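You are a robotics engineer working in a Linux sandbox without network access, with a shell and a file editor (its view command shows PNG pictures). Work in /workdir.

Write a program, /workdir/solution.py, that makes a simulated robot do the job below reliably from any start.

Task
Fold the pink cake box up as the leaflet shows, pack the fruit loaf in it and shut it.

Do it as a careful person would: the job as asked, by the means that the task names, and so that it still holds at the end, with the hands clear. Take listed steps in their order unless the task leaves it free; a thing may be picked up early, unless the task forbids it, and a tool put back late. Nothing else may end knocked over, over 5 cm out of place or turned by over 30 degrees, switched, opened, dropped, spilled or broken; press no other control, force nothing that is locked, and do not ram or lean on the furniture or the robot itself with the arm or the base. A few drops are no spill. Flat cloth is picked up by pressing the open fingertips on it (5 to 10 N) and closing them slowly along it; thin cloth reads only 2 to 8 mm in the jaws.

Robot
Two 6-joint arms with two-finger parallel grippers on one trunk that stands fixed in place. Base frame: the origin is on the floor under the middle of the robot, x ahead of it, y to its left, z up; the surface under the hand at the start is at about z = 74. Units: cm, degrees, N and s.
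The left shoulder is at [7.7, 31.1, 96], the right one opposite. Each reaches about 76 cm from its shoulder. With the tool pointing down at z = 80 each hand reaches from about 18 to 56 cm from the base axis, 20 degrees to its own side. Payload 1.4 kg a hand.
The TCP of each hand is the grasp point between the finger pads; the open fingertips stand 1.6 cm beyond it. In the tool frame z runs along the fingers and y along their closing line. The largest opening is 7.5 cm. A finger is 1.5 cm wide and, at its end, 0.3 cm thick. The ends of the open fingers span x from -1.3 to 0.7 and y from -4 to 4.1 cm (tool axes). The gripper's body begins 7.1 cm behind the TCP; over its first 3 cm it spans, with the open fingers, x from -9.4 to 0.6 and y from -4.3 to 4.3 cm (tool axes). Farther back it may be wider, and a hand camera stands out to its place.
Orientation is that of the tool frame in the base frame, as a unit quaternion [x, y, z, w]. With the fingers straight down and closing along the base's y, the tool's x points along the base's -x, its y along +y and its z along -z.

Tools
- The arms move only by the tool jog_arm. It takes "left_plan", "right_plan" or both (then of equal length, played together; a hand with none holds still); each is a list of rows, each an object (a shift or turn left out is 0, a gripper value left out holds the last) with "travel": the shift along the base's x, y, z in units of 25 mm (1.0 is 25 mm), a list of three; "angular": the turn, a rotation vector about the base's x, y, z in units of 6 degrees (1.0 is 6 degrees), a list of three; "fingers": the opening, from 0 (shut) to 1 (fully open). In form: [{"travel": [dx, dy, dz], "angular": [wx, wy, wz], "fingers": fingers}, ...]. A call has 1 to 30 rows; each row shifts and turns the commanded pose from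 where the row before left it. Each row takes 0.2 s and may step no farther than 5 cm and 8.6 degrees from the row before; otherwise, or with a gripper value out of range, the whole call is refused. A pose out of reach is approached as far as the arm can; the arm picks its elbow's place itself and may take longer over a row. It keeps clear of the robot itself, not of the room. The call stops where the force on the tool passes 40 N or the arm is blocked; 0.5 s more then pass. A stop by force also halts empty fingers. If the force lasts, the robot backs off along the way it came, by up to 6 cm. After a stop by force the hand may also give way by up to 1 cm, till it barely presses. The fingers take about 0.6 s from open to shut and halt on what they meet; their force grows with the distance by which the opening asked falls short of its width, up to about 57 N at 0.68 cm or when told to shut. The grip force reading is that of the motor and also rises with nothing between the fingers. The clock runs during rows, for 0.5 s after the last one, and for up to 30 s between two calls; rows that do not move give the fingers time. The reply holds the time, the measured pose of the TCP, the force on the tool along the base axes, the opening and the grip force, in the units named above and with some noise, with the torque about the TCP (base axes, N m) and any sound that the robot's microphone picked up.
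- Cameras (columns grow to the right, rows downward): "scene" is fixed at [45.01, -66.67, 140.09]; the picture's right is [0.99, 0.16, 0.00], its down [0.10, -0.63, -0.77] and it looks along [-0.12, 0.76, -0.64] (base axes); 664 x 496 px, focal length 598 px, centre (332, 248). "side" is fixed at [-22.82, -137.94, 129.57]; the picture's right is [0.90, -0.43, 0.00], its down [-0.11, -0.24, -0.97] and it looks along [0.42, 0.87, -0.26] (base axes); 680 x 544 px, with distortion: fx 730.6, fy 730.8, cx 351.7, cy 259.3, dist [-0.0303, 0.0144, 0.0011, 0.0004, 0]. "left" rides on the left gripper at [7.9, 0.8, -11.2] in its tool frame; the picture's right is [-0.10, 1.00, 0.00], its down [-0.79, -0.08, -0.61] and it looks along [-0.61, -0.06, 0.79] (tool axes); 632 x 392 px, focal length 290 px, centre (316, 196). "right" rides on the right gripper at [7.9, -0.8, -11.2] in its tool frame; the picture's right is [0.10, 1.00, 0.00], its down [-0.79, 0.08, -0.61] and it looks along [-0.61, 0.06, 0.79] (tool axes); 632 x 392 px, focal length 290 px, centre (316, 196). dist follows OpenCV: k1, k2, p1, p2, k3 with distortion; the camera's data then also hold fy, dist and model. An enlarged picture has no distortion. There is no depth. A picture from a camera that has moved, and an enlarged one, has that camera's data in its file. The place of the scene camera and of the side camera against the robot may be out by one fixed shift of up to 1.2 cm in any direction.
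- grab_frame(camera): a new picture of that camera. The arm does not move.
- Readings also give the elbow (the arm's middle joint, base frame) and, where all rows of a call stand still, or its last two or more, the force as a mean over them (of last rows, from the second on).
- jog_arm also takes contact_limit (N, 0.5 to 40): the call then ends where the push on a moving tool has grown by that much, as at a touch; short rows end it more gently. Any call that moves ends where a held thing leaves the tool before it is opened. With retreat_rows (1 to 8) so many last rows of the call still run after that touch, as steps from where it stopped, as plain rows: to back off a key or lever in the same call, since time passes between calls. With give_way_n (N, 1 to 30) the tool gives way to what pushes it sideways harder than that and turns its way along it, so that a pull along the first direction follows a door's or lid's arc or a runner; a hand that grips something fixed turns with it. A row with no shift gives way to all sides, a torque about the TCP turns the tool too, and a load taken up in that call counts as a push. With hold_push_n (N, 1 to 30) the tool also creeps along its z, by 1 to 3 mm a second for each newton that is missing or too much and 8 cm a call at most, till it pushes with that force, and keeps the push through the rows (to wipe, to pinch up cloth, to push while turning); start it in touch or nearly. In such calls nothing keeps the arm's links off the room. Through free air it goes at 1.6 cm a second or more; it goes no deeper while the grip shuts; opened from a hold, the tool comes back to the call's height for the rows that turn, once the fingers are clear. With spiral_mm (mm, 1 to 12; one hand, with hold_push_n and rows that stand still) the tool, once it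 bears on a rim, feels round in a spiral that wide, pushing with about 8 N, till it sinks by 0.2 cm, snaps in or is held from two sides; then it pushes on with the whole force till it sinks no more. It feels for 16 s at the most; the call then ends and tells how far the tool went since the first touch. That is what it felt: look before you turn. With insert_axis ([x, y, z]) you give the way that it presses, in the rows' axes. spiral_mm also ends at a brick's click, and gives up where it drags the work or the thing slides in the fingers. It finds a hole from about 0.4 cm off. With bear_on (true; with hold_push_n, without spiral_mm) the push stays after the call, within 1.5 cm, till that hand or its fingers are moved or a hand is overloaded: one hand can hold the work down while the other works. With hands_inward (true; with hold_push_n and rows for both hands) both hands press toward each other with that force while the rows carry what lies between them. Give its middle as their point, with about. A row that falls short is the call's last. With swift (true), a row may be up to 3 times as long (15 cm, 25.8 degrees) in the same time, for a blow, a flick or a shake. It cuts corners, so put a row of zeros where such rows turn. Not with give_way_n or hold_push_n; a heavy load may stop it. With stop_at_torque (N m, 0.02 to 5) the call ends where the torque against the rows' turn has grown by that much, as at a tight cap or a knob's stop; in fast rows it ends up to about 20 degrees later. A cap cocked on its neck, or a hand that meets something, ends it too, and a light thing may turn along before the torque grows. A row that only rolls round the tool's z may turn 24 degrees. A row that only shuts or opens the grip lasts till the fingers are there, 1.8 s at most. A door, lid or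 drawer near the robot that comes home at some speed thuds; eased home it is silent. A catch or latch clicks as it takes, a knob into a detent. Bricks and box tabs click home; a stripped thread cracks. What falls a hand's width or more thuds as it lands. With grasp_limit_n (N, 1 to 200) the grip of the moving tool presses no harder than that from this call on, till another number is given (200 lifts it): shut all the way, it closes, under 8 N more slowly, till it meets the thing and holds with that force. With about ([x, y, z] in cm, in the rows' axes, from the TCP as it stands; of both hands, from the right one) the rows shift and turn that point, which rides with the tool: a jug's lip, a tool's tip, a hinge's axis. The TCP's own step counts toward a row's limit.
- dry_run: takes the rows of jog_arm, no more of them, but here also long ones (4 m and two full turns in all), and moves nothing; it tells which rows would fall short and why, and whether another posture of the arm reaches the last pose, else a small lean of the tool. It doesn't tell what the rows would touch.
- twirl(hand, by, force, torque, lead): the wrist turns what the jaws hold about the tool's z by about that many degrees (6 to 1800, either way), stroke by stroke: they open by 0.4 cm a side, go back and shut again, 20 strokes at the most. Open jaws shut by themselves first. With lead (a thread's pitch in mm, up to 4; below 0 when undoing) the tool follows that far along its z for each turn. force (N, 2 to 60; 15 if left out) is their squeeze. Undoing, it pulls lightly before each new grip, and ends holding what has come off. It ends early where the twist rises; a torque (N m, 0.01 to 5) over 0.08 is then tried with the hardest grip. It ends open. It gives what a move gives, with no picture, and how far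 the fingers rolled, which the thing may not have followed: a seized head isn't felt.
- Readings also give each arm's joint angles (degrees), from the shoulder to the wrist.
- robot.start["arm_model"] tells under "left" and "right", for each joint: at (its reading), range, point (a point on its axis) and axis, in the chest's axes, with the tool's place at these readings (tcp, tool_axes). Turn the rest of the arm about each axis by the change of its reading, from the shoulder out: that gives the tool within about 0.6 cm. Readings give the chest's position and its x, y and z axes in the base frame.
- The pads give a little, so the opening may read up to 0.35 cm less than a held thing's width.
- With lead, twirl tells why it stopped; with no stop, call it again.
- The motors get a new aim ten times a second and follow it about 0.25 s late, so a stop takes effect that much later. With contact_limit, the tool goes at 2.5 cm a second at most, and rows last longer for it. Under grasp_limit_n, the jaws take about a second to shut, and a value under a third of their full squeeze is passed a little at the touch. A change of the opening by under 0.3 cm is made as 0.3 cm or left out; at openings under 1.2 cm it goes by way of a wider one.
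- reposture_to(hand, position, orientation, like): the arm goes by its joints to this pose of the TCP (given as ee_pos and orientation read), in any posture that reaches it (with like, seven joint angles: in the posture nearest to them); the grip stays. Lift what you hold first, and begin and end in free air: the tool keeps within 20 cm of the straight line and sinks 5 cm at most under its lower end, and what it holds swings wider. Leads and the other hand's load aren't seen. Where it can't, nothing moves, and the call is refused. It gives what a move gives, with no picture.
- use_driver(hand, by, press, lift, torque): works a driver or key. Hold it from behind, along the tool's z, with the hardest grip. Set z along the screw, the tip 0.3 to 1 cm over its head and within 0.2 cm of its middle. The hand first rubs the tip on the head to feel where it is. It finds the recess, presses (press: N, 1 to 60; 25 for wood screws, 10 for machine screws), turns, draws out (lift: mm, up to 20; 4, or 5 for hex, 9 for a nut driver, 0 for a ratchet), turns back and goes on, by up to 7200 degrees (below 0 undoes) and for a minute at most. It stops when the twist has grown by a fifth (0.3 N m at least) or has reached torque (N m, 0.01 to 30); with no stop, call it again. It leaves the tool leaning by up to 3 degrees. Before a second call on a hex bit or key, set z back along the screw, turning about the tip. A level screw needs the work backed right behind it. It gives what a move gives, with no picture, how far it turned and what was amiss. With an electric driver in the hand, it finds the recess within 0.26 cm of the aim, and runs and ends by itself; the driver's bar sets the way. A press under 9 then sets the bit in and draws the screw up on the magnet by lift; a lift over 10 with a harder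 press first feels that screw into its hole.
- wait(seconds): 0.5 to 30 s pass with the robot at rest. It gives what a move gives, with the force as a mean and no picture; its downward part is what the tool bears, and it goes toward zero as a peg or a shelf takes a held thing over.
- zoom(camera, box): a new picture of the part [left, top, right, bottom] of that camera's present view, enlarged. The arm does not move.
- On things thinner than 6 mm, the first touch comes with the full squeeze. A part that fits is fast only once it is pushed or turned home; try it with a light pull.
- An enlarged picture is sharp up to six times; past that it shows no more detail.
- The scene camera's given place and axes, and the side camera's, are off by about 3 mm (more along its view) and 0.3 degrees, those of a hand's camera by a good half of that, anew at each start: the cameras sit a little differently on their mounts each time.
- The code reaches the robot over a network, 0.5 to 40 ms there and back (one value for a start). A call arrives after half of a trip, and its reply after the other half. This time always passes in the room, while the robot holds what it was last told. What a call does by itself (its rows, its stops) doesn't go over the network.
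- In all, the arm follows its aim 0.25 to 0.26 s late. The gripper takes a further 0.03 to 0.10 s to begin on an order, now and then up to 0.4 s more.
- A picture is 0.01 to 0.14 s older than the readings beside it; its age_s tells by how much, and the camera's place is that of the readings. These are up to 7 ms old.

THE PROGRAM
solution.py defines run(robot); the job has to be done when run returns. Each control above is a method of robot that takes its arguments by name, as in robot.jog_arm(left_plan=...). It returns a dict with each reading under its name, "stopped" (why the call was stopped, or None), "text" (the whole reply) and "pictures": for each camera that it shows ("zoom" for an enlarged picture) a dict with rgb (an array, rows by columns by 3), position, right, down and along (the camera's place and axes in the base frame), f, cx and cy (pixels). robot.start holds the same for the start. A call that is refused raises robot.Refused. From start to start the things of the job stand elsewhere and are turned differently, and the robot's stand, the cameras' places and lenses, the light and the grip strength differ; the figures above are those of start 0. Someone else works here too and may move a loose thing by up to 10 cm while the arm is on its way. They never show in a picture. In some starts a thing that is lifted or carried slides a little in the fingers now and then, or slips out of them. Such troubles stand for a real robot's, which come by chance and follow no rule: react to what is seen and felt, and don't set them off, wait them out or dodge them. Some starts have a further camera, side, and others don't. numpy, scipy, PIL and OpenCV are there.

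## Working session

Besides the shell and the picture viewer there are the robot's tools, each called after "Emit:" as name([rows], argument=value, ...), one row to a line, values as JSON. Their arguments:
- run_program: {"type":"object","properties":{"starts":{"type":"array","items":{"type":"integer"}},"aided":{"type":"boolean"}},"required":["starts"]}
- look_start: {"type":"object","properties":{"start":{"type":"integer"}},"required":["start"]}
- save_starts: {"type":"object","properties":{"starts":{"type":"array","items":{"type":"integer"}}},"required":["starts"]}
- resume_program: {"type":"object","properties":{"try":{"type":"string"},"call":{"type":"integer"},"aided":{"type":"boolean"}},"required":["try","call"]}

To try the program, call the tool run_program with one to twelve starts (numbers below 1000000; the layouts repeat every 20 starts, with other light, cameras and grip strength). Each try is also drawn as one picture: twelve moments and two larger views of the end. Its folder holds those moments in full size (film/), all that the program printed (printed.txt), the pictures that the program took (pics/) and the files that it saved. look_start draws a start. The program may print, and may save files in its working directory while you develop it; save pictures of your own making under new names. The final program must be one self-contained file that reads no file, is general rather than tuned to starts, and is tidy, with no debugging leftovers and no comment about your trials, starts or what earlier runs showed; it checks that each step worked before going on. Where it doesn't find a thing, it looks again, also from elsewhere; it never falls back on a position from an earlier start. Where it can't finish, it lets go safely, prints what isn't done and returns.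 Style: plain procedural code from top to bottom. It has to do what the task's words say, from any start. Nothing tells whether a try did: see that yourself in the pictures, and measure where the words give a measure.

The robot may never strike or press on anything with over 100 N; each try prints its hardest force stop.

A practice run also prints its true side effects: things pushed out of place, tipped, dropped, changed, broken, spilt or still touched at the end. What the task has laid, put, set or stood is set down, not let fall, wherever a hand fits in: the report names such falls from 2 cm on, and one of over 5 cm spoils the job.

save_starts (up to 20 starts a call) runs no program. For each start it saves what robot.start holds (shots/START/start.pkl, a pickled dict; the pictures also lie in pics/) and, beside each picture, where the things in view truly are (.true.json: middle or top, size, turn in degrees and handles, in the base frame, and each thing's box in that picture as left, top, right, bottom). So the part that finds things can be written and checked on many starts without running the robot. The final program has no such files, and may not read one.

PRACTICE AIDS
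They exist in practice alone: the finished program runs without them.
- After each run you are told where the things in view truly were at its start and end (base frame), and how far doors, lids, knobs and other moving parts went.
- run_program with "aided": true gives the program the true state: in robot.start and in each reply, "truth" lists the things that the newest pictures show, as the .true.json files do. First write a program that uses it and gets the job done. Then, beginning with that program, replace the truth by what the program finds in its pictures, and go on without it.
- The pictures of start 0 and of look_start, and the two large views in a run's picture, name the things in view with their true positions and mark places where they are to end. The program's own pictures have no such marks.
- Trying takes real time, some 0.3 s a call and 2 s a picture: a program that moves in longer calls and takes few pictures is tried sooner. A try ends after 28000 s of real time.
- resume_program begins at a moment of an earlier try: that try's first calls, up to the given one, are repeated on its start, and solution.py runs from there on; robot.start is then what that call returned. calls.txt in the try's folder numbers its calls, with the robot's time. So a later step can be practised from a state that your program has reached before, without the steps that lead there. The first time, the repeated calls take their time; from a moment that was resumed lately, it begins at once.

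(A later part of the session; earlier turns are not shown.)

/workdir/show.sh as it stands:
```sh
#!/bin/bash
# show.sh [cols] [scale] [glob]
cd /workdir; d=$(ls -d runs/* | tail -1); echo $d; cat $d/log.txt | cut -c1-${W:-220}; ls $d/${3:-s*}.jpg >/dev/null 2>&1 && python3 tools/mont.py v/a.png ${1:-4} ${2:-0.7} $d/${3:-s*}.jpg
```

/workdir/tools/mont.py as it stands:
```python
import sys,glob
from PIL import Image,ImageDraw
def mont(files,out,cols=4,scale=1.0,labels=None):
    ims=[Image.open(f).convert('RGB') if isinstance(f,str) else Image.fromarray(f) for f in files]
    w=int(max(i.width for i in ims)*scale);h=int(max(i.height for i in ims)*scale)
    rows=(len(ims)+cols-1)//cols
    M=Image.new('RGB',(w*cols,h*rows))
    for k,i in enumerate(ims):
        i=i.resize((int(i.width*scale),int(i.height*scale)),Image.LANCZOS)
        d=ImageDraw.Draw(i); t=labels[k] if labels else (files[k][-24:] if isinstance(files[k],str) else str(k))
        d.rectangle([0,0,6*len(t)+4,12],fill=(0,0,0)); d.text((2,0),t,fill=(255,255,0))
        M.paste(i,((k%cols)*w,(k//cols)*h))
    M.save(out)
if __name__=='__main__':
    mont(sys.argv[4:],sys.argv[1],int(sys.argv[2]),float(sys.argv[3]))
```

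Emit:
resume_program(try="007_start17", call=9, aided=true)

```text
start 17: the program ran to its end; ended at 29 s after 17 calls; force stops 0; side effects: cake box is still touched; picture: runs/011_start17/film.png
truly, at the start (base frame, cm): pink cake box middle [37.4, 1.9, 74.1], turned -100.0 degrees; fruit loaf middle [40.1, -21.6, 75.5], turned -105.0 degrees; pink cake box inside top [37.5, 1.9, 74.3], turned -100.0 degrees; pink cake box right side middle [35.6, -8.2, 74.1], turned to -0.0 degrees (shut 90.0, open 0.0); pink cake box right back ear middle [43.2, -9.6, 74.1], turned to 0.0 degrees (shut 90.0, open 0.0); pink cake box right front ear middle [27.9, -6.8, 74.1], turned to -0.0 degrees (shut 90.0, open 0.0); pink cake box right lid wing middle [50.9, -9.6, 74.1], turned to 0.0 degrees (shut 90.0, open 0.0); cake box leaflet middle [65.9, 44.6, 87.3], turned -92.0 degrees; pink cake box back wall middle [45.1, 0.5, 74.1], turned to -0.0 degrees (shut 90.0, open 0.0); pink cake box front wall middle [29.7, 3.3, 74.1], turned to -0.0 degrees (shut 90.0, open 0.0); pink cake box lid middle [52.3, -0.7, 74.1], turned to -0.0 degrees (shut 90.0, open 0.0); pink cake box wall top middle [26.7, 3.8, 74.1], turned to -0.0 degrees (shut 90.0, open 0.0); pink cake box inner wall middle [23.8, 4.4, 74.1], turned to -0.0 degrees (shut 90.0, open 0.0); pink cake box lid flap middle [59.0, -1.9, 74.1], turned to -0.0 degrees (shut 90.0, open 0.0); pink cake box left front ear middle [31.6, 13.4, 74.1], turned to -0.0 degrees (shut 90.0, open 0.0); pink cake box left side middle [39.2, 12.1, 74.1], turned to -0.0 degrees (shut 90.0, open 0.0)
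truly, at the end (base frame, cm): pink cake box middle [37.5, 2.1, 74.1], turned -101.0 degrees; fruit loaf middle [40.1, -21.6, 75.5], turned -105.0 degrees; pink cake box inside top [37.6, 2.1, 74.3], turned -101.0 degrees; pink cake box right side middle [35.6, -8.0, 74.1], turned to -0.0 degrees (shut 90.0, open 0.0); pink cake box left side middle [39.3, 12.3, 74.2], turned to 0.1 degrees (shut 90.0, open 0.0); pink cake box front wall middle [29.8, 3.5, 74.2], turned to 0.1 degrees (shut 90.0, open 0.0); pink cake box back wall middle [45.1, 0.7, 74.1], turned to 0.0 degrees (shut 90.0, open 0.0); pink cake box right back ear middle [43.2, -9.4, 74.2], turned to 0.1 degrees (shut 90.0, open 0.0); pink cake box right front ear middle [27.9, -6.6, 74.2], turned to 0.1 degrees (shut 90.0, open 0.0); pink cake box left front ear middle [31.7, 13.7, 74.2], turned to 0.1 degrees (shut 90.0, open 0.0); pink cake box left back ear middle [47.0, 10.8, 74.2], turned to 0.1 degrees (shut 90.0, open 0.0); pink cake box wall top middle [26.8, 4.1, 74.2], turned to -0.0 degrees (shut 90.0, open 0.0); pink cake box inner wall middle [23.9, 4.6, 74.2], turned to -0.0 degrees (shut 90.0, open 0.0); pink cake box lid middle [52.3, -0.6, 74.2], turned to 0.0 degrees (shut 90.0, open 0.0); pink cake box right lid wing middle [50.9, -9.5, 74.2], turned to 0.0 degrees (shut 90.0, open 0.0); pink cake box left lid wing middle [54.2, 8.2, 74.2], turned to 0.0 degrees (shut 90.0, open 0.0)
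truly, parts that move: pink cake box right side turns from 90 (shut) to 0 (open) degrees: -0 at the start, -0 to -0 on the way, -0 at the end; pink cake box right back ear turns from 90 (shut) to 0 (open) degrees: 0 at the start, 0 to 0.1 on the way, 0.1 at the end; pink cake box right front ear turns from 90 (shut) to 0 (open) degrees: -0 at the start, -0 to 0.1 on the way, 0.1 at the end; pink cake box right lid wing turns from 90 (shut) to 0 (open) degrees: 0 at the start, 0 to 0 on the way, 0 at the end; pink cake box back wall turns from 90 (shut) to 0 (open) degrees: -0 at the start, -0 to -0 on the way, 0 at the end; pink cake box front wall turns from 90 (shut) to 0 (open) degrees: -0 at the start, -0 to 0.1 on the way, 0.1 at the end; pink cake box lid turns from 90 (shut) to 0 (open) degrees: -0 at the start, -0 to -0 on the way, 0 at the end; pink cake box wall top turns from 90 (shut) to 0 (open) degrees: -0 at the start, -0 to -0 on the way, -0 at the end
```

```bash
cd /workdir; ./show.sh 4 0.6 | sed 's/| box [^|]*//'
```

```text
runs/011_start17
hover [13.46 -0.54  0.8 ] 0.0 [0.3, -0.3, 2.5] 7.38
down [13.45 -0.52  0.05] 0.0 [0.8, -0.4, 7.5] 7.38
6 [12.94 -0.59  0.05] 0.0 [1.6, -0.7, 7.4] 5.98
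5 [12.89 -0.6   0.03] -0.0 [0.0, -1.9, 7.4] 4.99
4 [12.84 -0.61  0.04] -0.0 [1.9, -0.8, 7.2] 4.02
3 [12.79 -0.62  0.05] -0.0 [0.1, -4.3, 8.2] 3.09
2 [12.64 -0.64  0.16] -0.0 [0.9, -3.5, 6.2] 2.05
1 [12.58 -0.72  0.22] -0.0 [0.4, -5.6, 7.2] 1.01
0.5 [10.92 -0.71  1.21] -0.0 [0.0, 0.5, -2.1] 0.91
1.0 [10.65 -0.46  1.49] -0.0 [0.2, 0.1, -2.3] 0.91
1.7 [9.96 0.07 2.15] -0.0 [0.1, -1.9, -2.8] 0.91
2.4 [9.55 0.08 2.78] -0.0 [0.4, -0.2, -2.8] 0.91
3 [9.19 0.06 3.46] -0.0 [-0.5, -1.9, -2.4] 0.91
3.5 [8.83 0.12 3.89] -0.0 [-0.4, -0.9, -2.5] 0.91
```

```bash
cd /workdir; ls; wc -l src/*.py; cat mk.sh show.sh
```

```text
__pycache__
mk.sh
pics
runs
shots
show.sh
solution.py
src
start0
tools
v
   65 src/dev.py
  181 src/est.py
   24 src/exp1.py
   27 src/exp2.py
   77 src/kin.py
   93 src/model.py
  156 src/move.py
  103 src/see.py
  726 total
#!/bin/bash
cd /workdir; cat src/kin.py src/model.py src/see.py src/est.py src/move.py src/dev.py tools/dbg.py "$@" > solution.py; python3 -m py_compile solution.py
#!/bin/bash
# show.sh [cols] [scale] [glob]
cd /workdir; d=$(ls -d runs/* | tail -1); echo $d; cat $d/log.txt | cut -c1-${W:-220}; ls $d/${3:-s*}.jpg >/dev/null 2>&1 && python3 tools/mont.py v/a.png ${1:-4} ${2:-0.7} $d/${3:-s*}.jpg
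```

```bash
cd /workdir; cat src/kin.py src/model.py src/see.py
```

```text
import numpy as np
from scipy.spatial.transform import Rotation as Rot

HANDS = ('left', 'right')
JOINTS = [0, 1, 3, 4, 5, 6]


def pose(R=None, p=None):
    T = np.eye(4)
    if R is not None:
        T[:3, :3] = R
    if p is not None:
        T[:3, 3] = p
    return T


def turn(axis, deg):
    a = np.asarray(axis, float)
    a = a / np.linalg.norm(a)
    K = np.array([[0, -a[2], a[1]], [a[2], 0, -a[0]], [-a[1], a[0], 0]])
    t = np.radians(deg)
    return np.eye(3) + np.sin(t) * K + (1 - np.cos(t)) * K @ K


def hinge(point, axis, deg):
    R = turn(axis, deg)
    return pose(R, np.asarray(point) - R @ np.asarray(point, float))


def rotvec(R):
    return Rot.from_matrix(R).as_rotvec(degrees=True)


def read_pose(r, hand):
    return pose(Rot.from_quat(r[hand + '_orientation']).as_matrix(), r[hand + '_ee_pos'])


def read_joints(r, hand):
    return np.array(r[hand + '_joint angles'], float)[JOINTS]


def load_arm(start, hand):
    m = start['arm_model'][hand]
    C = np.array(start['chest axes'], float).T
    o = np.array(start['chest position'], float)
    U, _, Vt = np.linalg.svd(C @ np.array(m['tool_axes'], float).T)
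    axes = np.array(m['axis'], float)[JOINTS] @ C.T
    return {'at': np.array(m['at'])[JOINTS], 'range': np.array(m['range'])[JOINTS],
            'point': np.array(m['point'])[JOINTS] @ C.T + o,
            'axis': axes / np.linalg.norm(axes, axis=1)[:, None],
            'tool': pose(U @ Vt, C @ np.array(m['tcp']) + o)}


def forward(arm, q, jac=False):
    T = np.eye(4)
    pts, axs = [], []
    for p, a, d in zip(arm['point'], arm['axis'], q - arm['at']):
        pts.append(T[:3, :3] @ p + T[:3, 3])
        axs.append(T[:3, :3] @ a)
        T = T @ hinge(p, a, d)
    T = T @ arm['tool']
    if not jac:
        return T
    axs = np.array(axs)
    return T, np.vstack([np.radians(np.cross(axs, T[:3, 3] - np.array(pts))).T, axs.T]), np.array(pts)


def inverse(arm, T, q):
    q = np.array(q, float)
    for _ in range(40):
        F, J, _ = forward(arm, q, True)
        e = np.r_[T[:3, 3] - F[:3, 3], rotvec(T[:3, :3] @ F[:3, :3].T)]
        if np.abs(e).max() < 1e-3:
            break
        step = np.linalg.solve(J.T @ J + 1e-4 * np.eye(6), J.T @ e)
        q += step * min(1, 20 / np.abs(step).max())
    return q, np.abs(e).max()
import cv2

TABLE = 74.0
CARD = 0.28


def sym(half):
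    return half + [(-x, y) for x, y in half[::-1]]


def make_panels():
    """Panels of the flat blank in its own frame (x to its right side, y to the lid, z from mid-card):
    parent, a point on the crease, the crease's axis, outline."""
    P = {'base': (None, None, None, sym([(7.65, -5.15), (7.65, 5.15)])),
         'front': ('base', (0, -5.15), (-1, 0), sym([(7.8, -10.45), (7.8, -5.15)])),
         'top': ('front', (0, -10.45), (-1, 0), sym([(7.4, -11.13), (7.4, -10.45)])),
         'inner': ('top', (0, -11.13), (-1, 0),
                   sym([(2.35, -16.25), (2.55, -16.55), (5.75, -16.55), (5.95, -16.25), (7.1, -16.25), (7.35, -11.13)])),
         'back': ('base', (0, 5.15), (1, 0), sym([(7.68, 5.15), (7.68, 10.46)])),
         'lid': ('back', (0, 10.46), (1, 0), sym([(7.25, 10.46), (7.25, 19.8)])),
         'flap': ('lid', (0, 19.8), (1, 0), sym([(6.7, 19.8), (5.6, 24.3)]))}
    wing = [(7.25, 11.15), (8.2, 11.3), (9.1, 11.9), (10.0, 12.85), (10.9, 14.25), (11.8, 16.15), (11.8, 17.4), (7.25, 19.1)]
    for s, n in ((1, 'R'), (-1, 'L')):
        P['side' + n] = ('base', (7.65 * s, 0), (0, -s), [(s * x, y) for x, y in
                         [(7.65, -4.85), (12.97, -4.85), (12.97, 4.85), (7.65, 4.85)]])
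        P['wing' + n] = ('lid', (7.22 * s, 0), (0, -s), [(s * x, y) for x, y in wing])
        for t, m in ((-1, 'fear'), (1, 'bear')):
            P[m + n] = ('side' + n, (0, 4.82 * t), (t, 0), [(s * x, t * y) for x, y in
                        [(7.98, 4.85), (12.8, 4.85), (12.8, 8.85), (11.85, 10.83), (7.98, 10.83)]])
    out = {}
    for name, (parent, point, axis, poly) in P.items():
        poly = np.array(poly, float)
        if cv2.contourArea(poly.astype(np.float32), True) < 0:
            poly = poly[::-1]
        out[name] = {'parent': parent, 'poly': poly,
                     'point': parent and np.r_[point, 0.0], 'axis': parent and np.r_[axis, 0.0]}
    return out


PANELS = make_panels()
CREASES = [n for n in PANELS if n != 'base']
SLOTS = [np.array([(a, -4.75), (a, -4.3), (b, -4.3), (b, -4.75)]) for a, b in ((2.38, 6.03), (-6.03, -2.38))]


def box_frame(x, y, yaw):
    return pose(turn([0, 0, 1], yaw), [x, y, TABLE + CARD / 2])


def panel_frames(B, angles):
    F = {'base': B}
    for n in CREASES:
        p = PANELS[n]
        F[n] = F[p['parent']] @ hinge(p['point'], p['axis'], angles.get(n, 0.0))
    return F


def apply(T, P):
    return np.asarray(P, float) @ T[:3, :3].T + T[:3, 3]


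def camera_pose(pic):
    U, _, Vt = np.linalg.svd(np.array([pic['right'], pic['down'], pic['along']]).T)
    return pose(U @ Vt, pic['position'])


def project(pic, C, P):
    Q = (np.asarray(P, float) - C[:3, 3]) @ C[:3, :3]
    z = np.maximum(Q[..., 2], 0.5)
    return np.stack([pic['cx'] + pic['f'] * Q[..., 0] / z, pic['cy'] + pic['f'] * Q[..., 1] / z], -1) - 0.5


def outline_samples(step=0.45):
    """Points along the panels' outlines: (panel, place, outward normal, is it a cut edge)."""
    out = {}
    for name, p in PANELS.items():
        rows = []
        for poly in [p['poly']] + (SLOTS if name == 'base' else []):
            for a, b in zip(poly, np.roll(poly, -1, 0)):
                L = np.linalg.norm(b - a)
                n = np.array([b[1] - a[1], a[0] - b[0]]) / L
                k = int(L / step)
                for t in (np.arange(k) + 0.5) / max(k, 1):
                    x = a + t * (b - a)
                    probe = tuple(x + 0.12 * n)
                    joined = poly is p['poly'] and any(
                        (o == p['parent'] or PANELS[o]['parent'] == name) and
                        cv2.pointPolygonTest(PANELS[o]['poly'].astype(np.float32), probe, False) > 0 for o in PANELS)
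                    rows.append([*x, *n, not joined])
        out[name] = np.array(rows)
    return out


SAMPLES = outline_samples()
def make_view(pic, C=None):
    """A picture with its colour maps: 'pink' is red minus green after white balance."""
    rgb = pic['rgb'].astype(np.float32)
    soft = cv2.GaussianBlur(rgb, (0, 0), 1.2) + 4
    a, b = np.log(soft[..., 0] / soft[..., 1]), np.log(soft[..., 2] / soft[..., 1])
    grey = (soft[..., 1] > 60) & (a < 0.17)
    a0, b0 = (np.median(a[grey]), np.median(b[grey])) if grey.mean() > 0.03 else (0.05, -0.03)
    a, b = a - a0, b - b0
    pink = cv2.GaussianBlur(rgb[..., 0] * np.float32(np.exp(-a0)) - rgb[..., 1], (0, 0), 0.8)
    mask = (a > 0.15) & (b > -0.02) & (pink > 14)
    return {'pic': pic, 'C': camera_pose(pic) if C is None else C, 'pink': pink, 'mask': mask,
            'grey': cv2.GaussianBlur(rgb.mean(2), (0, 0), 0.8), 'crust': (a > 0.35) & (b < -0.2),
            'dark': soft.max(2) < 75, 'hidden': np.zeros(mask.shape, bool)}


def inside(poly, Q, margin):
    """Which points lie in a (nearly convex) outline, by at least the margin."""
    hull = cv2.convexHull(poly.astype(np.float32))[:, 0]
    e = np.roll(hull, -1, 0) - hull
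    n = np.c_[e[:, 1], -e[:, 0]] / np.linalg.norm(e, axis=1)[:, None]
    return (Q @ n.T - (hull * n).sum(1)).max(-1) < -margin


def covered(F, eye, X, own, margin=-0.1):
    """Which points are hidden from the eye by another panel."""
    out = np.zeros(len(X), bool)
    for name, T in F.items():
        if name == own:
            continue
        e = (eye - T[:3, 3]) @ T[:3, :3]
        Q = (X - T[:3, 3]) @ T[:3, :3]
        far = Q[:, 2] * np.sign(e[2]) < 0
        if far.any():
            t = e[2] / (e[2] - Q[far, 2])
            out[far] |= inside(PANELS[name]['poly'], e[:2] + t[:, None] * (Q[far, :2] - e[:2]), margin)
    return out


def visible_outline(view, F):
    """Outline points that the view should show: panel index, place on the panel, pixel, outward normal in the picture."""
    eye, (h, w) = view['C'][:3, 3], view['mask'].shape
    rows = []
    for k, (name, S) in enumerate(SAMPLES.items()):
        T = F[name]
        e = (eye - T[:3, 3]) @ T[:3, :3]
        L = np.c_[S[:, :2], np.full(len(S), np.sign(e[2]) * CARD / 2)]
        X = apply(T, L)
        keep = (S[:, 4] > 0) & (np.abs(e[2]) > 0.15 * np.linalg.norm(e - L, axis=1)) & ((X - eye) @ view['C'][:3, 2] > 3)
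        keep[keep] = ~covered(F, eye, X[keep], name)
        L, X, N = L[keep], X[keep], np.c_[S[keep, 2:4], np.zeros(keep.sum())] @ T[:3, :3].T
        u = project(view['pic'], view['C'], X)
        t = project(view['pic'], view['C'], X + 0.05 * np.cross(T[:3, 2], N)) - u
        n = np.c_[t[:, 1], -t[:, 0]] / np.linalg.norm(t, axis=1)[:, None]
        n *= np.sign(((project(view['pic'], view['C'], X + 0.05 * N) - u) * n).sum(1))[:, None]
        rows.append(np.c_[np.full(len(L), k), L, u, n])
    R = np.vstack(rows)
    R = R[(R[:, 4] > 3) & (R[:, 4] < w - 4) & (R[:, 5] > 3) & (R[:, 5] < h - 4)]
    return R[~view['hidden'][R[:, 5].astype(int), R[:, 4].astype(int)]]


def profiles(image, u, n, offsets, border=cv2.BORDER_REPLICATE):
    P = (u[:, None] + offsets[None, :, None] * n[:, None]).astype(np.float32)
    return cv2.remap(image, P[..., 0], P[..., 1], cv2.INTER_LINEAR, borderMode=border)


def match_outline(view, F, reach):
    """For each outline point the nearest place along its normal where the pink ends."""
    R = visible_outline(view, F)
    if not len(R):
        return R, np.zeros((0, 2)), np.zeros(0, bool)
    u, n = R[:, 4:6], R[:, 6:8]
    t = np.c_[-n[:, 1], n[:, 0]]
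    d = np.arange(-reach - 3.0, reach + 3.01, 0.5)
    P = sum(profiles(view['pink'], u + s * t, n, d) for s in (-1.5, 0, 1.5)) / 3
    M = profiles(view['mask'].astype(np.float32), u, n, d)
    H = profiles(view['hidden'].astype(np.float32), u, n, d)
    drop = P[:, 3:-9] - P[:, 9:-3]
    edge = np.where((M[:, :-12] > 0.5) & (H[:, 6:-6] < 0.5) & (drop > 0.3 * P[:, 3:-9]) & (drop > 8), drop, 0)
    peak = np.zeros_like(edge)
    peak[:, 1:-1] = np.where((drop[:, 1:-1] >= drop[:, :-2]) & (drop[:, 1:-1] > drop[:, 2:]), edge[:, 1:-1], 0)
    d = d[6:-6]
    j = np.argmax(np.minimum(peak, 25) / (1 + (2 * d / reach) ** 2), 1).clip(1, len(d) - 2)
    i = np.arange(len(R))
    l, c, r = drop[i, j - 1], drop[i, j], drop[i, j + 1]
    shift = d[j] + 0.25 * ((l - r) / np.minimum(l - 2 * c + r, -1e-3)).clip(-1, 1)
    return R, u + shift[:, None] * n, peak[i, j] > 0


def descends(name, root):
    return name is not None and (name == root or descends(PANELS[name]['parent'], root))


MOVED_BY = {n: np.array([descends(m, n) for m in PANELS]) for n in CREASES}


def render(view, F, shrink=1):
    h, w = view['mask'].shape
    out = np.zeros((h // shrink, w // shrink), np.uint8)
    for name, T in F.items():
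        poly = PANELS[name]['poly']
        u = (project(view['pic'], view['C'], apply(T, np.c_[poly, np.zeros(len(poly))])) + 0.5) / shrink - 0.5
        cv2.fillPoly(out, [np.round(u.clip(-1e4, 1e4) * 8).astype(np.int32)], 1, shift=3)
    return out
```

```bash
cd /workdir; cat src/est.py src/move.py src/dev.py src/exp2.py
```

```text
# ---------------------------------------------------------------- one estimate of box, creases, arm errors and cameras

S = {}
ANGLE_AT = {n: 3 + i for i, n in enumerate(CREASES)}
ERROR_AT = {'left': slice(17, 38), 'right': slice(38, 59)}
CAMERA_AT = {'left': slice(59, 65), 'right': slice(65, 71), 'scene': slice(71, 77), 'side': slice(77, 83)}
TIP_CORNERS = np.array([[0.62, -3.91, 1.55], [0.62, 3.91, 1.55]])


def start_estimate():
    arm = [1.5, 1.5, 1.5, 2.5, 2.5, 2.0] + [0.8] * 3 + [0.7] * 3 + [0.5] * 3 + [0.4] * 6
    sigma = [30, 30, 180] + [0.2] * 14 + arm * 2 + ([0.13] * 3 + [0.2] * 3) * 2 + ([0.8] * 3 + [0.35] * 3) * 2
    S['x'] = np.zeros(len(sigma))
    S['P'] = np.diag(np.square(sigma))


def loosen(box=(0, 0), **creases):
    """Lets the estimate allow for what a push may have done: the box by (cm, degrees), creases by degrees."""
    d = np.zeros(len(S['x']))
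    d[:3] = box[0], box[0], box[1]
    for name, s in creases.items():
        d[ANGLE_AT[name]] = s
    S['P'] = S['P'] + np.diag(d ** 2)


def expect(spread, **creases):
    """Sets the creases to the angles that they should have now."""
    for name, a in creases.items():
        i = ANGLE_AT[name]
        S['x'][i] = a
        S['P'][i, :] = S['P'][:, i] = 0
        S['P'][i, i] = spread ** 2


def box(x=None):
    return box_frame(*(S['x'] if x is None else x)[:3])


def frames(x=None):
    x = S['x'] if x is None else x
    return panel_frames(box(x), dict(zip(CREASES, x[3:17])))


def angle(name):
    return S['x'][ANGLE_AT[name]]


def error_basis(hand, q):
    """How the arm's unknown joint offsets, sag and mounting shift and turn the tool from where it is read."""
    _, J, _ = forward(S['arm'][hand], q, True)
    return np.hstack([J, (J * J[2] * 1.9)[:, 1:4], np.eye(6), J * (q - [35, 30, 95, 50, 90, 0]) / 57])


def nudged(T, e):
    return pose(Rot.from_rotvec(e[3:], degrees=True).as_matrix() @ T[:3, :3], T[:3, 3] + e[:3])


def tool(hand):
    """Where the hand truly is."""
    r = S['reading']
    return nudged(read_pose(r, hand), error_basis(hand, read_joints(r, hand)) @ S['x'][ERROR_AT[hand]])


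def place_camera(view, x):
    """Sets the view's camera pose from the estimate; returns its pivot and how the estimate moves it."""
    name, C = view['name'], camera_pose(view['pic'])
    D = np.zeros((6, len(x)))
    if name in HANDS:
        M = view['read']
        D[:, ERROR_AT[name]] = view['basis']
        D[:3, CAMERA_AT[name]][:, :3] = D[3:, CAMERA_AT[name]][:, 3:] = M[:3, :3]
    else:
        M = C
        D[:, CAMERA_AT[name]] = np.eye(6)
    T = nudged(M, D @ x + view['jitter'])
    view['C'] = T @ np.linalg.inv(M) @ C
    return T[:3, 3], D


def view_of(name, pic):
    view = make_view(pic)
    view.update(name=name, jitter=np.zeros(6))
    if name in HANDS:
        view.update(read=read_pose(S['reading'], name), basis=error_basis(name, read_joints(S['reading'], name)))
    solid = cv2.morphologyEx((view['dark'] & ~view['mask']).astype(np.uint8), cv2.MORPH_OPEN, np.ones((11, 11), np.uint8))
    view['hidden'] = cv2.dilate(solid, np.ones((9, 9), np.uint8)) > 0
    place_camera(view, S['x'])
    return view


def observe(H, residual, noise):
    K = S['P'] @ H.T @ np.linalg.inv(H @ S['P'] @ H.T + noise ** 2 * np.eye(len(H)))
    S['x'] = S['x'] + K @ residual
    S['P'] = S['P'] - K @ H @ S['P']


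def calibrate_mount(hand, pic):
    """Finds how the camera sits on the hand from where it shows the two open fingertips."""
    K = np.linalg.inv(read_pose(S['reading'], hand)) @ camera_pose(pic)
    g = cv2.GaussianBlur(pic['rgb'].astype(np.float32).max(2), (0, 0), 0.6)
    for corner, nominal in zip(TIP_CORNERS, project(pic, K, TIP_CORNERS)):
        x0, y0 = int(nominal[0]) - 14, int(nominal[1]) - 12
        sub = cv2.resize(g[y0:y0 + 34, x0:x0 + 28], None, fx=4, fy=4, interpolation=cv2.INTER_CUBIC)
        low, high = np.percentile(sub[-24:], 15), np.median(sub[:24])
        count, label, stats, _ = cv2.connectedComponentsWithStats((sub < (low + high) / 2).astype(np.uint8))
        if high - low < 35 or count < 2:
            continue
        ys, xs = np.nonzero(label == 1 + np.argmax(stats[1:, 4]))
        top = np.sort(ys)[min(6, len(ys) - 1)]
        seen = np.array([x0 + (xs[ys <= top + 12].mean() + 0.5) / 4 - 0.5, y0 + (top + 0.5) / 4 - 0.5])
        if np.linalg.norm(seen - nominal) < 10:
            H = np.zeros((2, len(S['x'])))
            H[:, CAMERA_AT[hand]] = np.array([(project(pic, nudged(np.eye(4), 0.01 * e) @ K, corner) - nominal) / 0.01
                                              for e in np.eye(6)]).T
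            observe(H, seen - nominal - H @ S['x'], 0.6)


def fit(views, x, reaches):
    """Fits the estimate, from x on, to the outlines in the views. Returns it with its covariance."""
    n = len(x)
    x = x.copy()
    jitter = np.concatenate([np.repeat((0.05, 0.12) if v['name'] in HANDS else (0.01, 0.01), 3) for v in views])
    prior = np.diag(np.r_[np.zeros(n), jitter ** -2.0])
    prior[:n, :n] = np.linalg.inv(S['P'])
    for v in views:
        v['jitter'] = np.zeros(6)
        place_camera(v, x)
    for reach in reaches:
        found = [match_outline(v, frames(x), reach) for v in views]
        for _ in range(3):
            F = frames(x)
            stack = np.array(list(F.values()))
            A, g = prior.copy(), prior @ np.concatenate([S['x'] - x] + [-v['jitter'] for v in views])
            for k, (v, (R, target, ok)) in enumerate(zip(views, found)):
                pivot, D = place_camera(v, x)
                R, target, C = R[ok], target[ok], v['C']
                part, normal = R[:, 0].astype(int), R[:, 6:8]
                X = np.einsum('nij,nj->ni', stack[part, :3, :3], R[:, 1:4]) + stack[part, :3, 3]
                Q = (X - C[:3, 3]) @ C[:3, :3]
                G = v['pic']['f'] / Q[:, 2:] * np.c_[normal, -(normal * Q[:, :2]).sum(1) / Q[:, 2]] @ C[:3, :3].T
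                miss = ((target - project(v['pic'], C, X)) * normal).sum(1)
                J = np.zeros((len(R), len(A)))
                J[:, n + 6 * k:n + 6 * k + 6] = twist = -np.c_[G, np.radians(np.cross(X - pivot, G))]
                J[:, :n] = twist @ D
                J[:, :3] = np.c_[G[:, :2], np.radians(np.cross(X - F['base'][:3, 3], G)[:, 2])]
                for name, i in ANGLE_AT.items():
                    T, p = F[name], PANELS[name]
                    J[:, i] = MOVED_BY[name][part] * np.radians(np.cross(X - apply(T, p['point']), G) @ (T[:3, :3] @ p['axis']))
                noise = np.hypot(0.05 * v['pic']['f'] / Q[:, 2], 0.6) + 0.4 * (reach - 3)
                w = 0.25 / (np.hypot(0.05 * v['pic']['f'] / Q[:, 2], 0.6) * noise) / (1 + (miss / noise / 1.5) ** 2) ** 2
                A += J.T @ (w[:, None] * J)
                g += J.T @ (w * miss)
            step = np.linalg.solve(A, g)
            x += step[:n]
            for v, s in zip(views, step[n:].reshape(-1, 6)):
                v['jitter'] += s
                place_camera(v, x)
    return x, np.linalg.inv(A)[:n, :n]


def grab(name, around=None, radius=17):
    """A view from a hand camera, or from a fixed camera enlarged around a point."""
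    robot = S['robot']
    if name in HANDS or around is None:
        return view_of(name, robot.grab_frame(camera=name)['pictures'][name])
    pic = robot.start['pictures'][name]
    C = camera_pose(pic)
    u, v = project(pic, C, around)
    rows, cols = pic['rgb'].shape[:2]
    h = min(radius * pic['f'] / np.linalg.norm(around - C[:3, 3]), rows / 2)
    w = h * cols / rows
    u, v = np.clip(u, w, cols - w), np.clip(v, h, rows - h)
    return view_of(name, robot.zoom(camera=name, box=[float(a) for a in (u - w, v - h, u + w, v + h)])['pictures']['zoom'])


def look(*names, reaches=(12, 8, 5, 3, 3), radius=17):
    views = [grab(n, box()[:3, 3], radius) for n in names]
    S['x'], S['P'] = fit(views, S['x'], reaches)
    return views


# ---------------------------------------------------------------- moving the arms

TIP = np.array([0.0, 0.0, 1.6])


class Failed(Exception):
    """A step can't be done."""


def start_motion(robot):
    r = robot.start
    S.update(robot=robot, reading=r, arm={h: load_arm(r, h) for h in HANDS}, width={h: r[h + '_width'] for h in HANDS},
             lag={h: np.array([[0.45, 1.6, 1.1, 1.1, 0.45, 0.6], [-0.45, -1.9, -1.3, -1.3, -0.45, -0.6]]) for h in HANDS},
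             command={}, goal={}, aim={}, way={}, run={})
    for h in HANDS:
        take_over(h)


def joints(hand):
    return inverse(S['arm'][hand], read_pose(S['reading'], hand), read_joints(S['reading'], hand))[0]


def take_over(hand):
    """Starts the hand's command afresh from where it stands."""
    S['command'][hand], S['goal'][hand] = joints(hand), joints(hand)
    S['aim'][hand], S['way'][hand], S['run'][hand] = tool(hand), np.zeros(6), np.zeros(6)


def solve(hand, T, q):
    """The joint readings at which the hand truly has this pose, or None."""
    arm = S['arm'][hand]
    for _ in range(3):
        last = q
        q, miss = inverse(arm, nudged(T, -error_basis(hand, q) @ S['x'][ERROR_AT[hand]]), q)
        if np.abs(q - last).max() < 1:
            break
    room = np.minimum(q - arm['range'][:, 0], arm['range'][:, 1] - q)
    return q if miss < 0.01 and (room > [3, 3, 8, 3, 3, 3]).all() else None


def between(A, B, t):
    return pose(Rot.from_rotvec(t * rotvec(B[:3, :3] @ A[:3, :3].T), degrees=True).as_matrix() @ A[:3, :3],
                A[:3, 3] + t * (B[:3, 3] - A[:3, 3]))


def send(commands, widths, **options):
    """Plays joint commands ({hand: list}) and finger openings ({hand: list}) as rows."""
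    rows = {h: [] for h in commands}
    last = {h: forward(S['arm'][h], S['command'][h]) for h in commands}
    for i in range(len(next(iter(commands.values())))):
        steps = {}
        for h in commands:
            T = forward(S['arm'][h], commands[h][i])
            steps[h], last[h] = (T[:3, 3] - last[h][:3, 3], rotvec(T[:3, :3] @ last[h][:3, :3].T)), T
        n = int(max(max(np.linalg.norm(d) / 4.8, np.linalg.norm(w) / 8.4) for d, w in steps.values())) + 1
        for h, (d, w) in steps.items():
            row = {'travel': (d / n / 2.5).tolist(), 'angular': (w / n / 6).tolist()}
            if h in widths:
                row['fingers'] = float(np.clip(widths[h][i] / 7.5, 0, 1))
            rows[h] += [row] * n
    for at in range(0, len(next(iter(rows.values()))), 30):
        r = S['reading'] = S['robot'].jog_arm(**{h + '_plan': rows[h][at:at + 30] for h in rows}, **options)
        trouble = r['stopped'] or next((k + ': ' + str(r[k]) for k in r if 'out of reach' in k), None)
        if trouble:
            for h in commands:
                take_over(h)
            raise Failed(trouble)
    for h in commands:
        S['command'][h] = commands[h][-1]
        S['width'][h] = widths[h][-1] if h in widths else S['width'][h]


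def follow(goals, widths=None, free=False, rest=1, **options):
    """Leads the arms through joint goals, each command ahead of its goal by the joint's friction."""
    commands, widths = {}, {h: list(w) + [w[-1]] * rest for h, w in (widths or {}).items()}
    for h, path in goals.items():
        commands[h], c = [], S['command'][h]
        for q in path:
            d = q - S['goal'][h]
            way = np.where(np.abs(d) > 0.01, np.sign(d), S['way'][h])
            c = np.where(way == S['way'][h], c + d, q + np.where(way > 0, *S['lag'][h]))
            S['run'][h] = np.where(way == S['way'][h], S['run'][h], 0) + np.abs(d)
            S['goal'][h], S['way'][h] = q, way
            commands[h].append(c)
        commands[h] += [c] * rest
    send(commands, widths, **options)
    for h in goals if free else ():
        lead = S['command'][h] - joints(h)
        for j in np.nonzero(S['run'][h] > 1.5)[0]:
            lag = S['lag'][h][int(S['way'][h][j] < 0)]
            lag[j] += 0.4 * np.clip(lead[j] - lag[j], -1, 1)


def move(paths, speed=12.0, width=None, **options):
    """Moves the hands together along straight lines through true poses ({hand: pose or list})."""
    paths = {h: [S['aim'][h]] + (p if isinstance(p, list) else [p]) for h, p in paths.items()}
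    goals, widths = {h: [] for h in paths}, {h: [] for h in width or {}}
    opening = {h: [S['width'][h]] + list(np.broadcast_to(w, len(paths[h]) - 1)) for h, w in (width or {}).items()}
    for k in range(len(next(iter(paths.values()))) - 1):
        far = max(max(np.linalg.norm(p[k + 1][:3, 3] - p[k][:3, 3]) / (0.2 * speed),
                      np.linalg.norm(rotvec(p[k + 1][:3, :3] @ p[k][:3, :3].T)) / min(7.0, 1.2 * speed)) for p in paths.values())
        n = int(far - 1e-3) + 1
        for h, p in paths.items():
            for t in np.arange(1, n + 1) / n:
                q = solve(h, between(p[k], p[k + 1], t), goals[h][-1] if goals[h] else S['goal'][h])
                if q is None:
                    raise Failed('the %s hand does not reach %s' % (h, p[k + 1][:3, 3].round(1)))
                goals[h].append(q)
                if h in widths:
                    widths[h].append(opening[h][k] + t * (opening[h][k + 1] - opening[h][k]))
    for h, p in paths.items():
        S['aim'][h] = p[-1]
    follow(goals, widths, **options)


def settle(*hands, within=0.1):
    """Corrects free hands till they are where they are meant to be."""
    for _ in range(3):
        commands = {}
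        for h in hands:
            T, A = tool(h), S['aim'][h]
            if np.linalg.norm(apply(T, TIP) - apply(A, TIP)) > within or np.linalg.norm(rotvec(T[:3, :3] @ A[:3, :3].T)) > 1.2:
                q = solve(h, A, S['goal'][h])
                if q is None:
                    continue
                miss = q - joints(h)
                way = np.where(np.abs(miss) > 0.08, np.sign(miss), S['way'][h])
                c = np.where(way == S['way'][h], S['command'][h] + miss, q + np.where(way > 0, *S['lag'][h]))
                S['goal'][h], S['way'][h], S['run'][h] = q, way, np.zeros(6)
                commands[h] = [c] * 2
        if not commands:
            return
        send(commands, {})


def grip(rest=3, **widths):
    options = {k: widths.pop(k) for k in list(widths) if k not in HANDS}
    send({h: [S['command'][h]] * rest for h in widths}, {h: [w] * rest for h, w in widths.items()}, **options)


def hand_at(point, facing, lean=0.0, toward=0.0, ref=TIP, frame=None):
    """The tool pose, in the box's frame, with its point ref at the given point (z from the table), its camera side
    turned to the azimuth facing, and its body leaning by lean degrees to the azimuth toward."""
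    R = turn([-np.sin(np.radians(toward)), np.cos(np.radians(toward)), 0], lean) @ turn([0, 0, 1], facing) @ np.diag([1.0, -1, -1])
    return (box() if frame is None else frame) @ pose(R, np.asarray(point, float) - [0, 0, CARD / 2] - R @ ref)


def raised(T, dz):
    return pose(p=[0, 0, dz]) @ T


def tip(hand, ref=TIP):
    """Where a point of the hand is, in the box's frame with z from the table."""
    return apply(np.linalg.inv(box()) @ tool(hand), ref) + [0, 0, CARD / 2]


# ---- dev helpers
import pickle, time
np.set_printoptions(precision=2, suppress=True, linewidth=200)
NAMES={'front wall':'front','wall top':'top','inner wall':'inner','back wall':'back','lid':'lid','lid flap':'flap','right side':'sideR','left side':'sideL','right lid wing':'wingR','left lid wing':'wingL','right front ear':'fearR','left front ear':'fearL','right back ear':'bearR','left back ear':'bearL'}
def true_angles(r=None):
    r=r or S['reading']
    return {NAMES[t['name'][14:]]:t['now'] for t in r.get('truth',[]) if t['name'][14:] in NAMES}
def true_box(r=None):
    r=r or S['reading']
    for t in r.get('truth',[]):
        if t['name']=='pink cake box': return t
def say(tag,*hands):
    r=S['reading']; b=true_box()
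    s='%s t%.0f '%(tag,r['clock'])+' '.join('%s %.0f'%(k,v) for k,v in sorted(true_angles().items()) if abs(v)>0.7)
    if b: s+=' | box %s %s tilt %s'%(b['centre'],b['yaw'],b['tilt'])
    for h in hands:
        A=S['aim'][h];T=tool(h)
        s+=' | %s tip %s off %s rot %.1f F %s w %.2f'%(h[0],tip(h),(apply(T,TIP)-apply(A,TIP))@box()[:3,:3],np.linalg.norm(rotvec(T[:3,:3]@A[:3,:3].T)),np.array(r[h+'_force'])@box()[:3,:3],r[h+'_width'])
    print(s)
SN=[0]
def snap(tag,*names,radius=15):
    for n in names:
        v=grab(n,box()[:3,3]+[0,0,3],radius); keep(tag+'_'+n,v)
def keep(tag,v,overlay=False):
    SN[0]+=1
    im=draw(v,box(),dict(zip(CREASES,S['x'][3:17])),1) if overlay else v['pic']['rgb']
    cv2.imwrite('s%02d_%s.jpg'%(SN[0],tag),im[:,:,::-1])
def dump(name='state.pkl'):
    pickle.dump({k:v for k,v in S.items() if k!='robot'},open(name,'wb'))
def begin(robot):
    start_estimate(); start_motion(robot)
    for h in HANDS: calibrate_mount(h,robot.start['pictures'][h])
    B=truth_box(robot.start['truth']); S['x'][:3]=B[0,3],B[1,3],np.degrees(np.arctan2(B[1,0],B[0,0]))
    S['P'][:3,:3]=np.diag([0.05,0.05,0.1])**2
    vs=[view_of(h,robot.start['pictures'][h]) for h in HANDS]
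    S['x'],S['P']=fit(vs,S['x'],(40,30,20,12,8,5,3,3))
    for h in HANDS: S['aim'][h]=tool(h)
LOG=[]
class Counted:
    def __init__(s,robot,n=0): s._r=robot; s.n=n; s.start=robot.start; s.Refused=robot.Refused
    def __getattr__(s,k):
        f=getattr(s._r,k)
        def g(**kw):
            s.n+=1
            return f(**kw)
        return g
_send=send
def send(commands,widths,**o):
    q0={h:joints(h) for h in commands}; c0=dict(S['command'])
    _send(commands,widths,**o)
    for h in commands: LOG.append(dict(h=h,q0=q0[h],c0=c0[h],cmds=np.array(commands[h]),goal=S['goal'][h].copy(),way=S['way'][h].copy(),run=S['run'][h].copy(),q=joints(h),F=S['reading'][h+'_force'],tag=S.get('tag')))
def checkpoint(name):
    S['calls']=S['robot'].n; S['start']=S['robot'].start
    dump('cp_%s.pkl'%name); print('CHECKPOINT',name,'call',S['calls'])
def restore(robot,path):
    S.update(pickle.load(open(path,'rb'))); robot.n=S['calls']; robot.start=S['start']; S['robot']=robot
def run(robot):
    import contextlib
    with open('log.txt','w') as f, contextlib.redirect_stdout(f):
        try: main(Counted(robot))
        except Exception:
            import traceback; print(traceback.format_exc()[-900:])
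    pickle.dump(LOG,open('moves.pkl','wb'))
def main(robot):
    restore(robot,'/workdir/runs/007_start17/cp_a.pkl')
    w=7.4
    ref=TIP+[0,-w/2,0]
    P=lambda x,z,lean=7: hand_at([x,0,z],-90,lean,0,ref)
    def rep(t): print(t,tip('right',TIP+[0,-S['reading']['right_width']/2,0]),true_angles()['sideR'],S['reading']['right_force'],S['reading']['right_width'])
    move({'right':P(13.5,5)},free=True,width={'right':w})
    move({'right':P(13.5,1.0)},speed=4,free=True); rep('hover')
    move({'right':P(13.5,-0.2)},speed=2); rep('down')
    for ww in (6,5,4,3,2,1):
        grip(right=ww); rep(ww)
    for dz in (0.5,1.0,1.7,2.4,3,3.5):
        move({'right':P(13.5-max(0,dz-1)*0.6,dz)},speed=2); rep(dz)
    snap('up','right','side')
    if true_angles()['sideR']<20: return
    move({'right':P(18,3.3)},speed=3,width={'right':0}); say('back')
    P=lambda x,z,lean=0: hand_at([x,0,z],-90,lean,0)
    for a in (90,105,120,135,150):
        arc=[P(7.65+4*np.cos(np.radians(b)),0.14+4*np.sin(np.radians(b)),10) for b in np.arange(45,a+1,15)]
        move({'right':[P(15,1.0),P(12.5,1.0)]+arc},speed=4); say('a%d'%a,'right')
        if a in (90,135,150): snap('a%d'%a,'right','side')
        move({'right':arc[::-1]+[P(15,2,10)]},speed=6); say('back')
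        S['reading']=robot.wait(seconds=5); say('wait')
    for i in range(3):
        S['reading']=robot.wait(seconds=20); say('wait')
    snap('end','right','side')
    move({'left':raised(S['aim']['left'],6)}); say('free')
```

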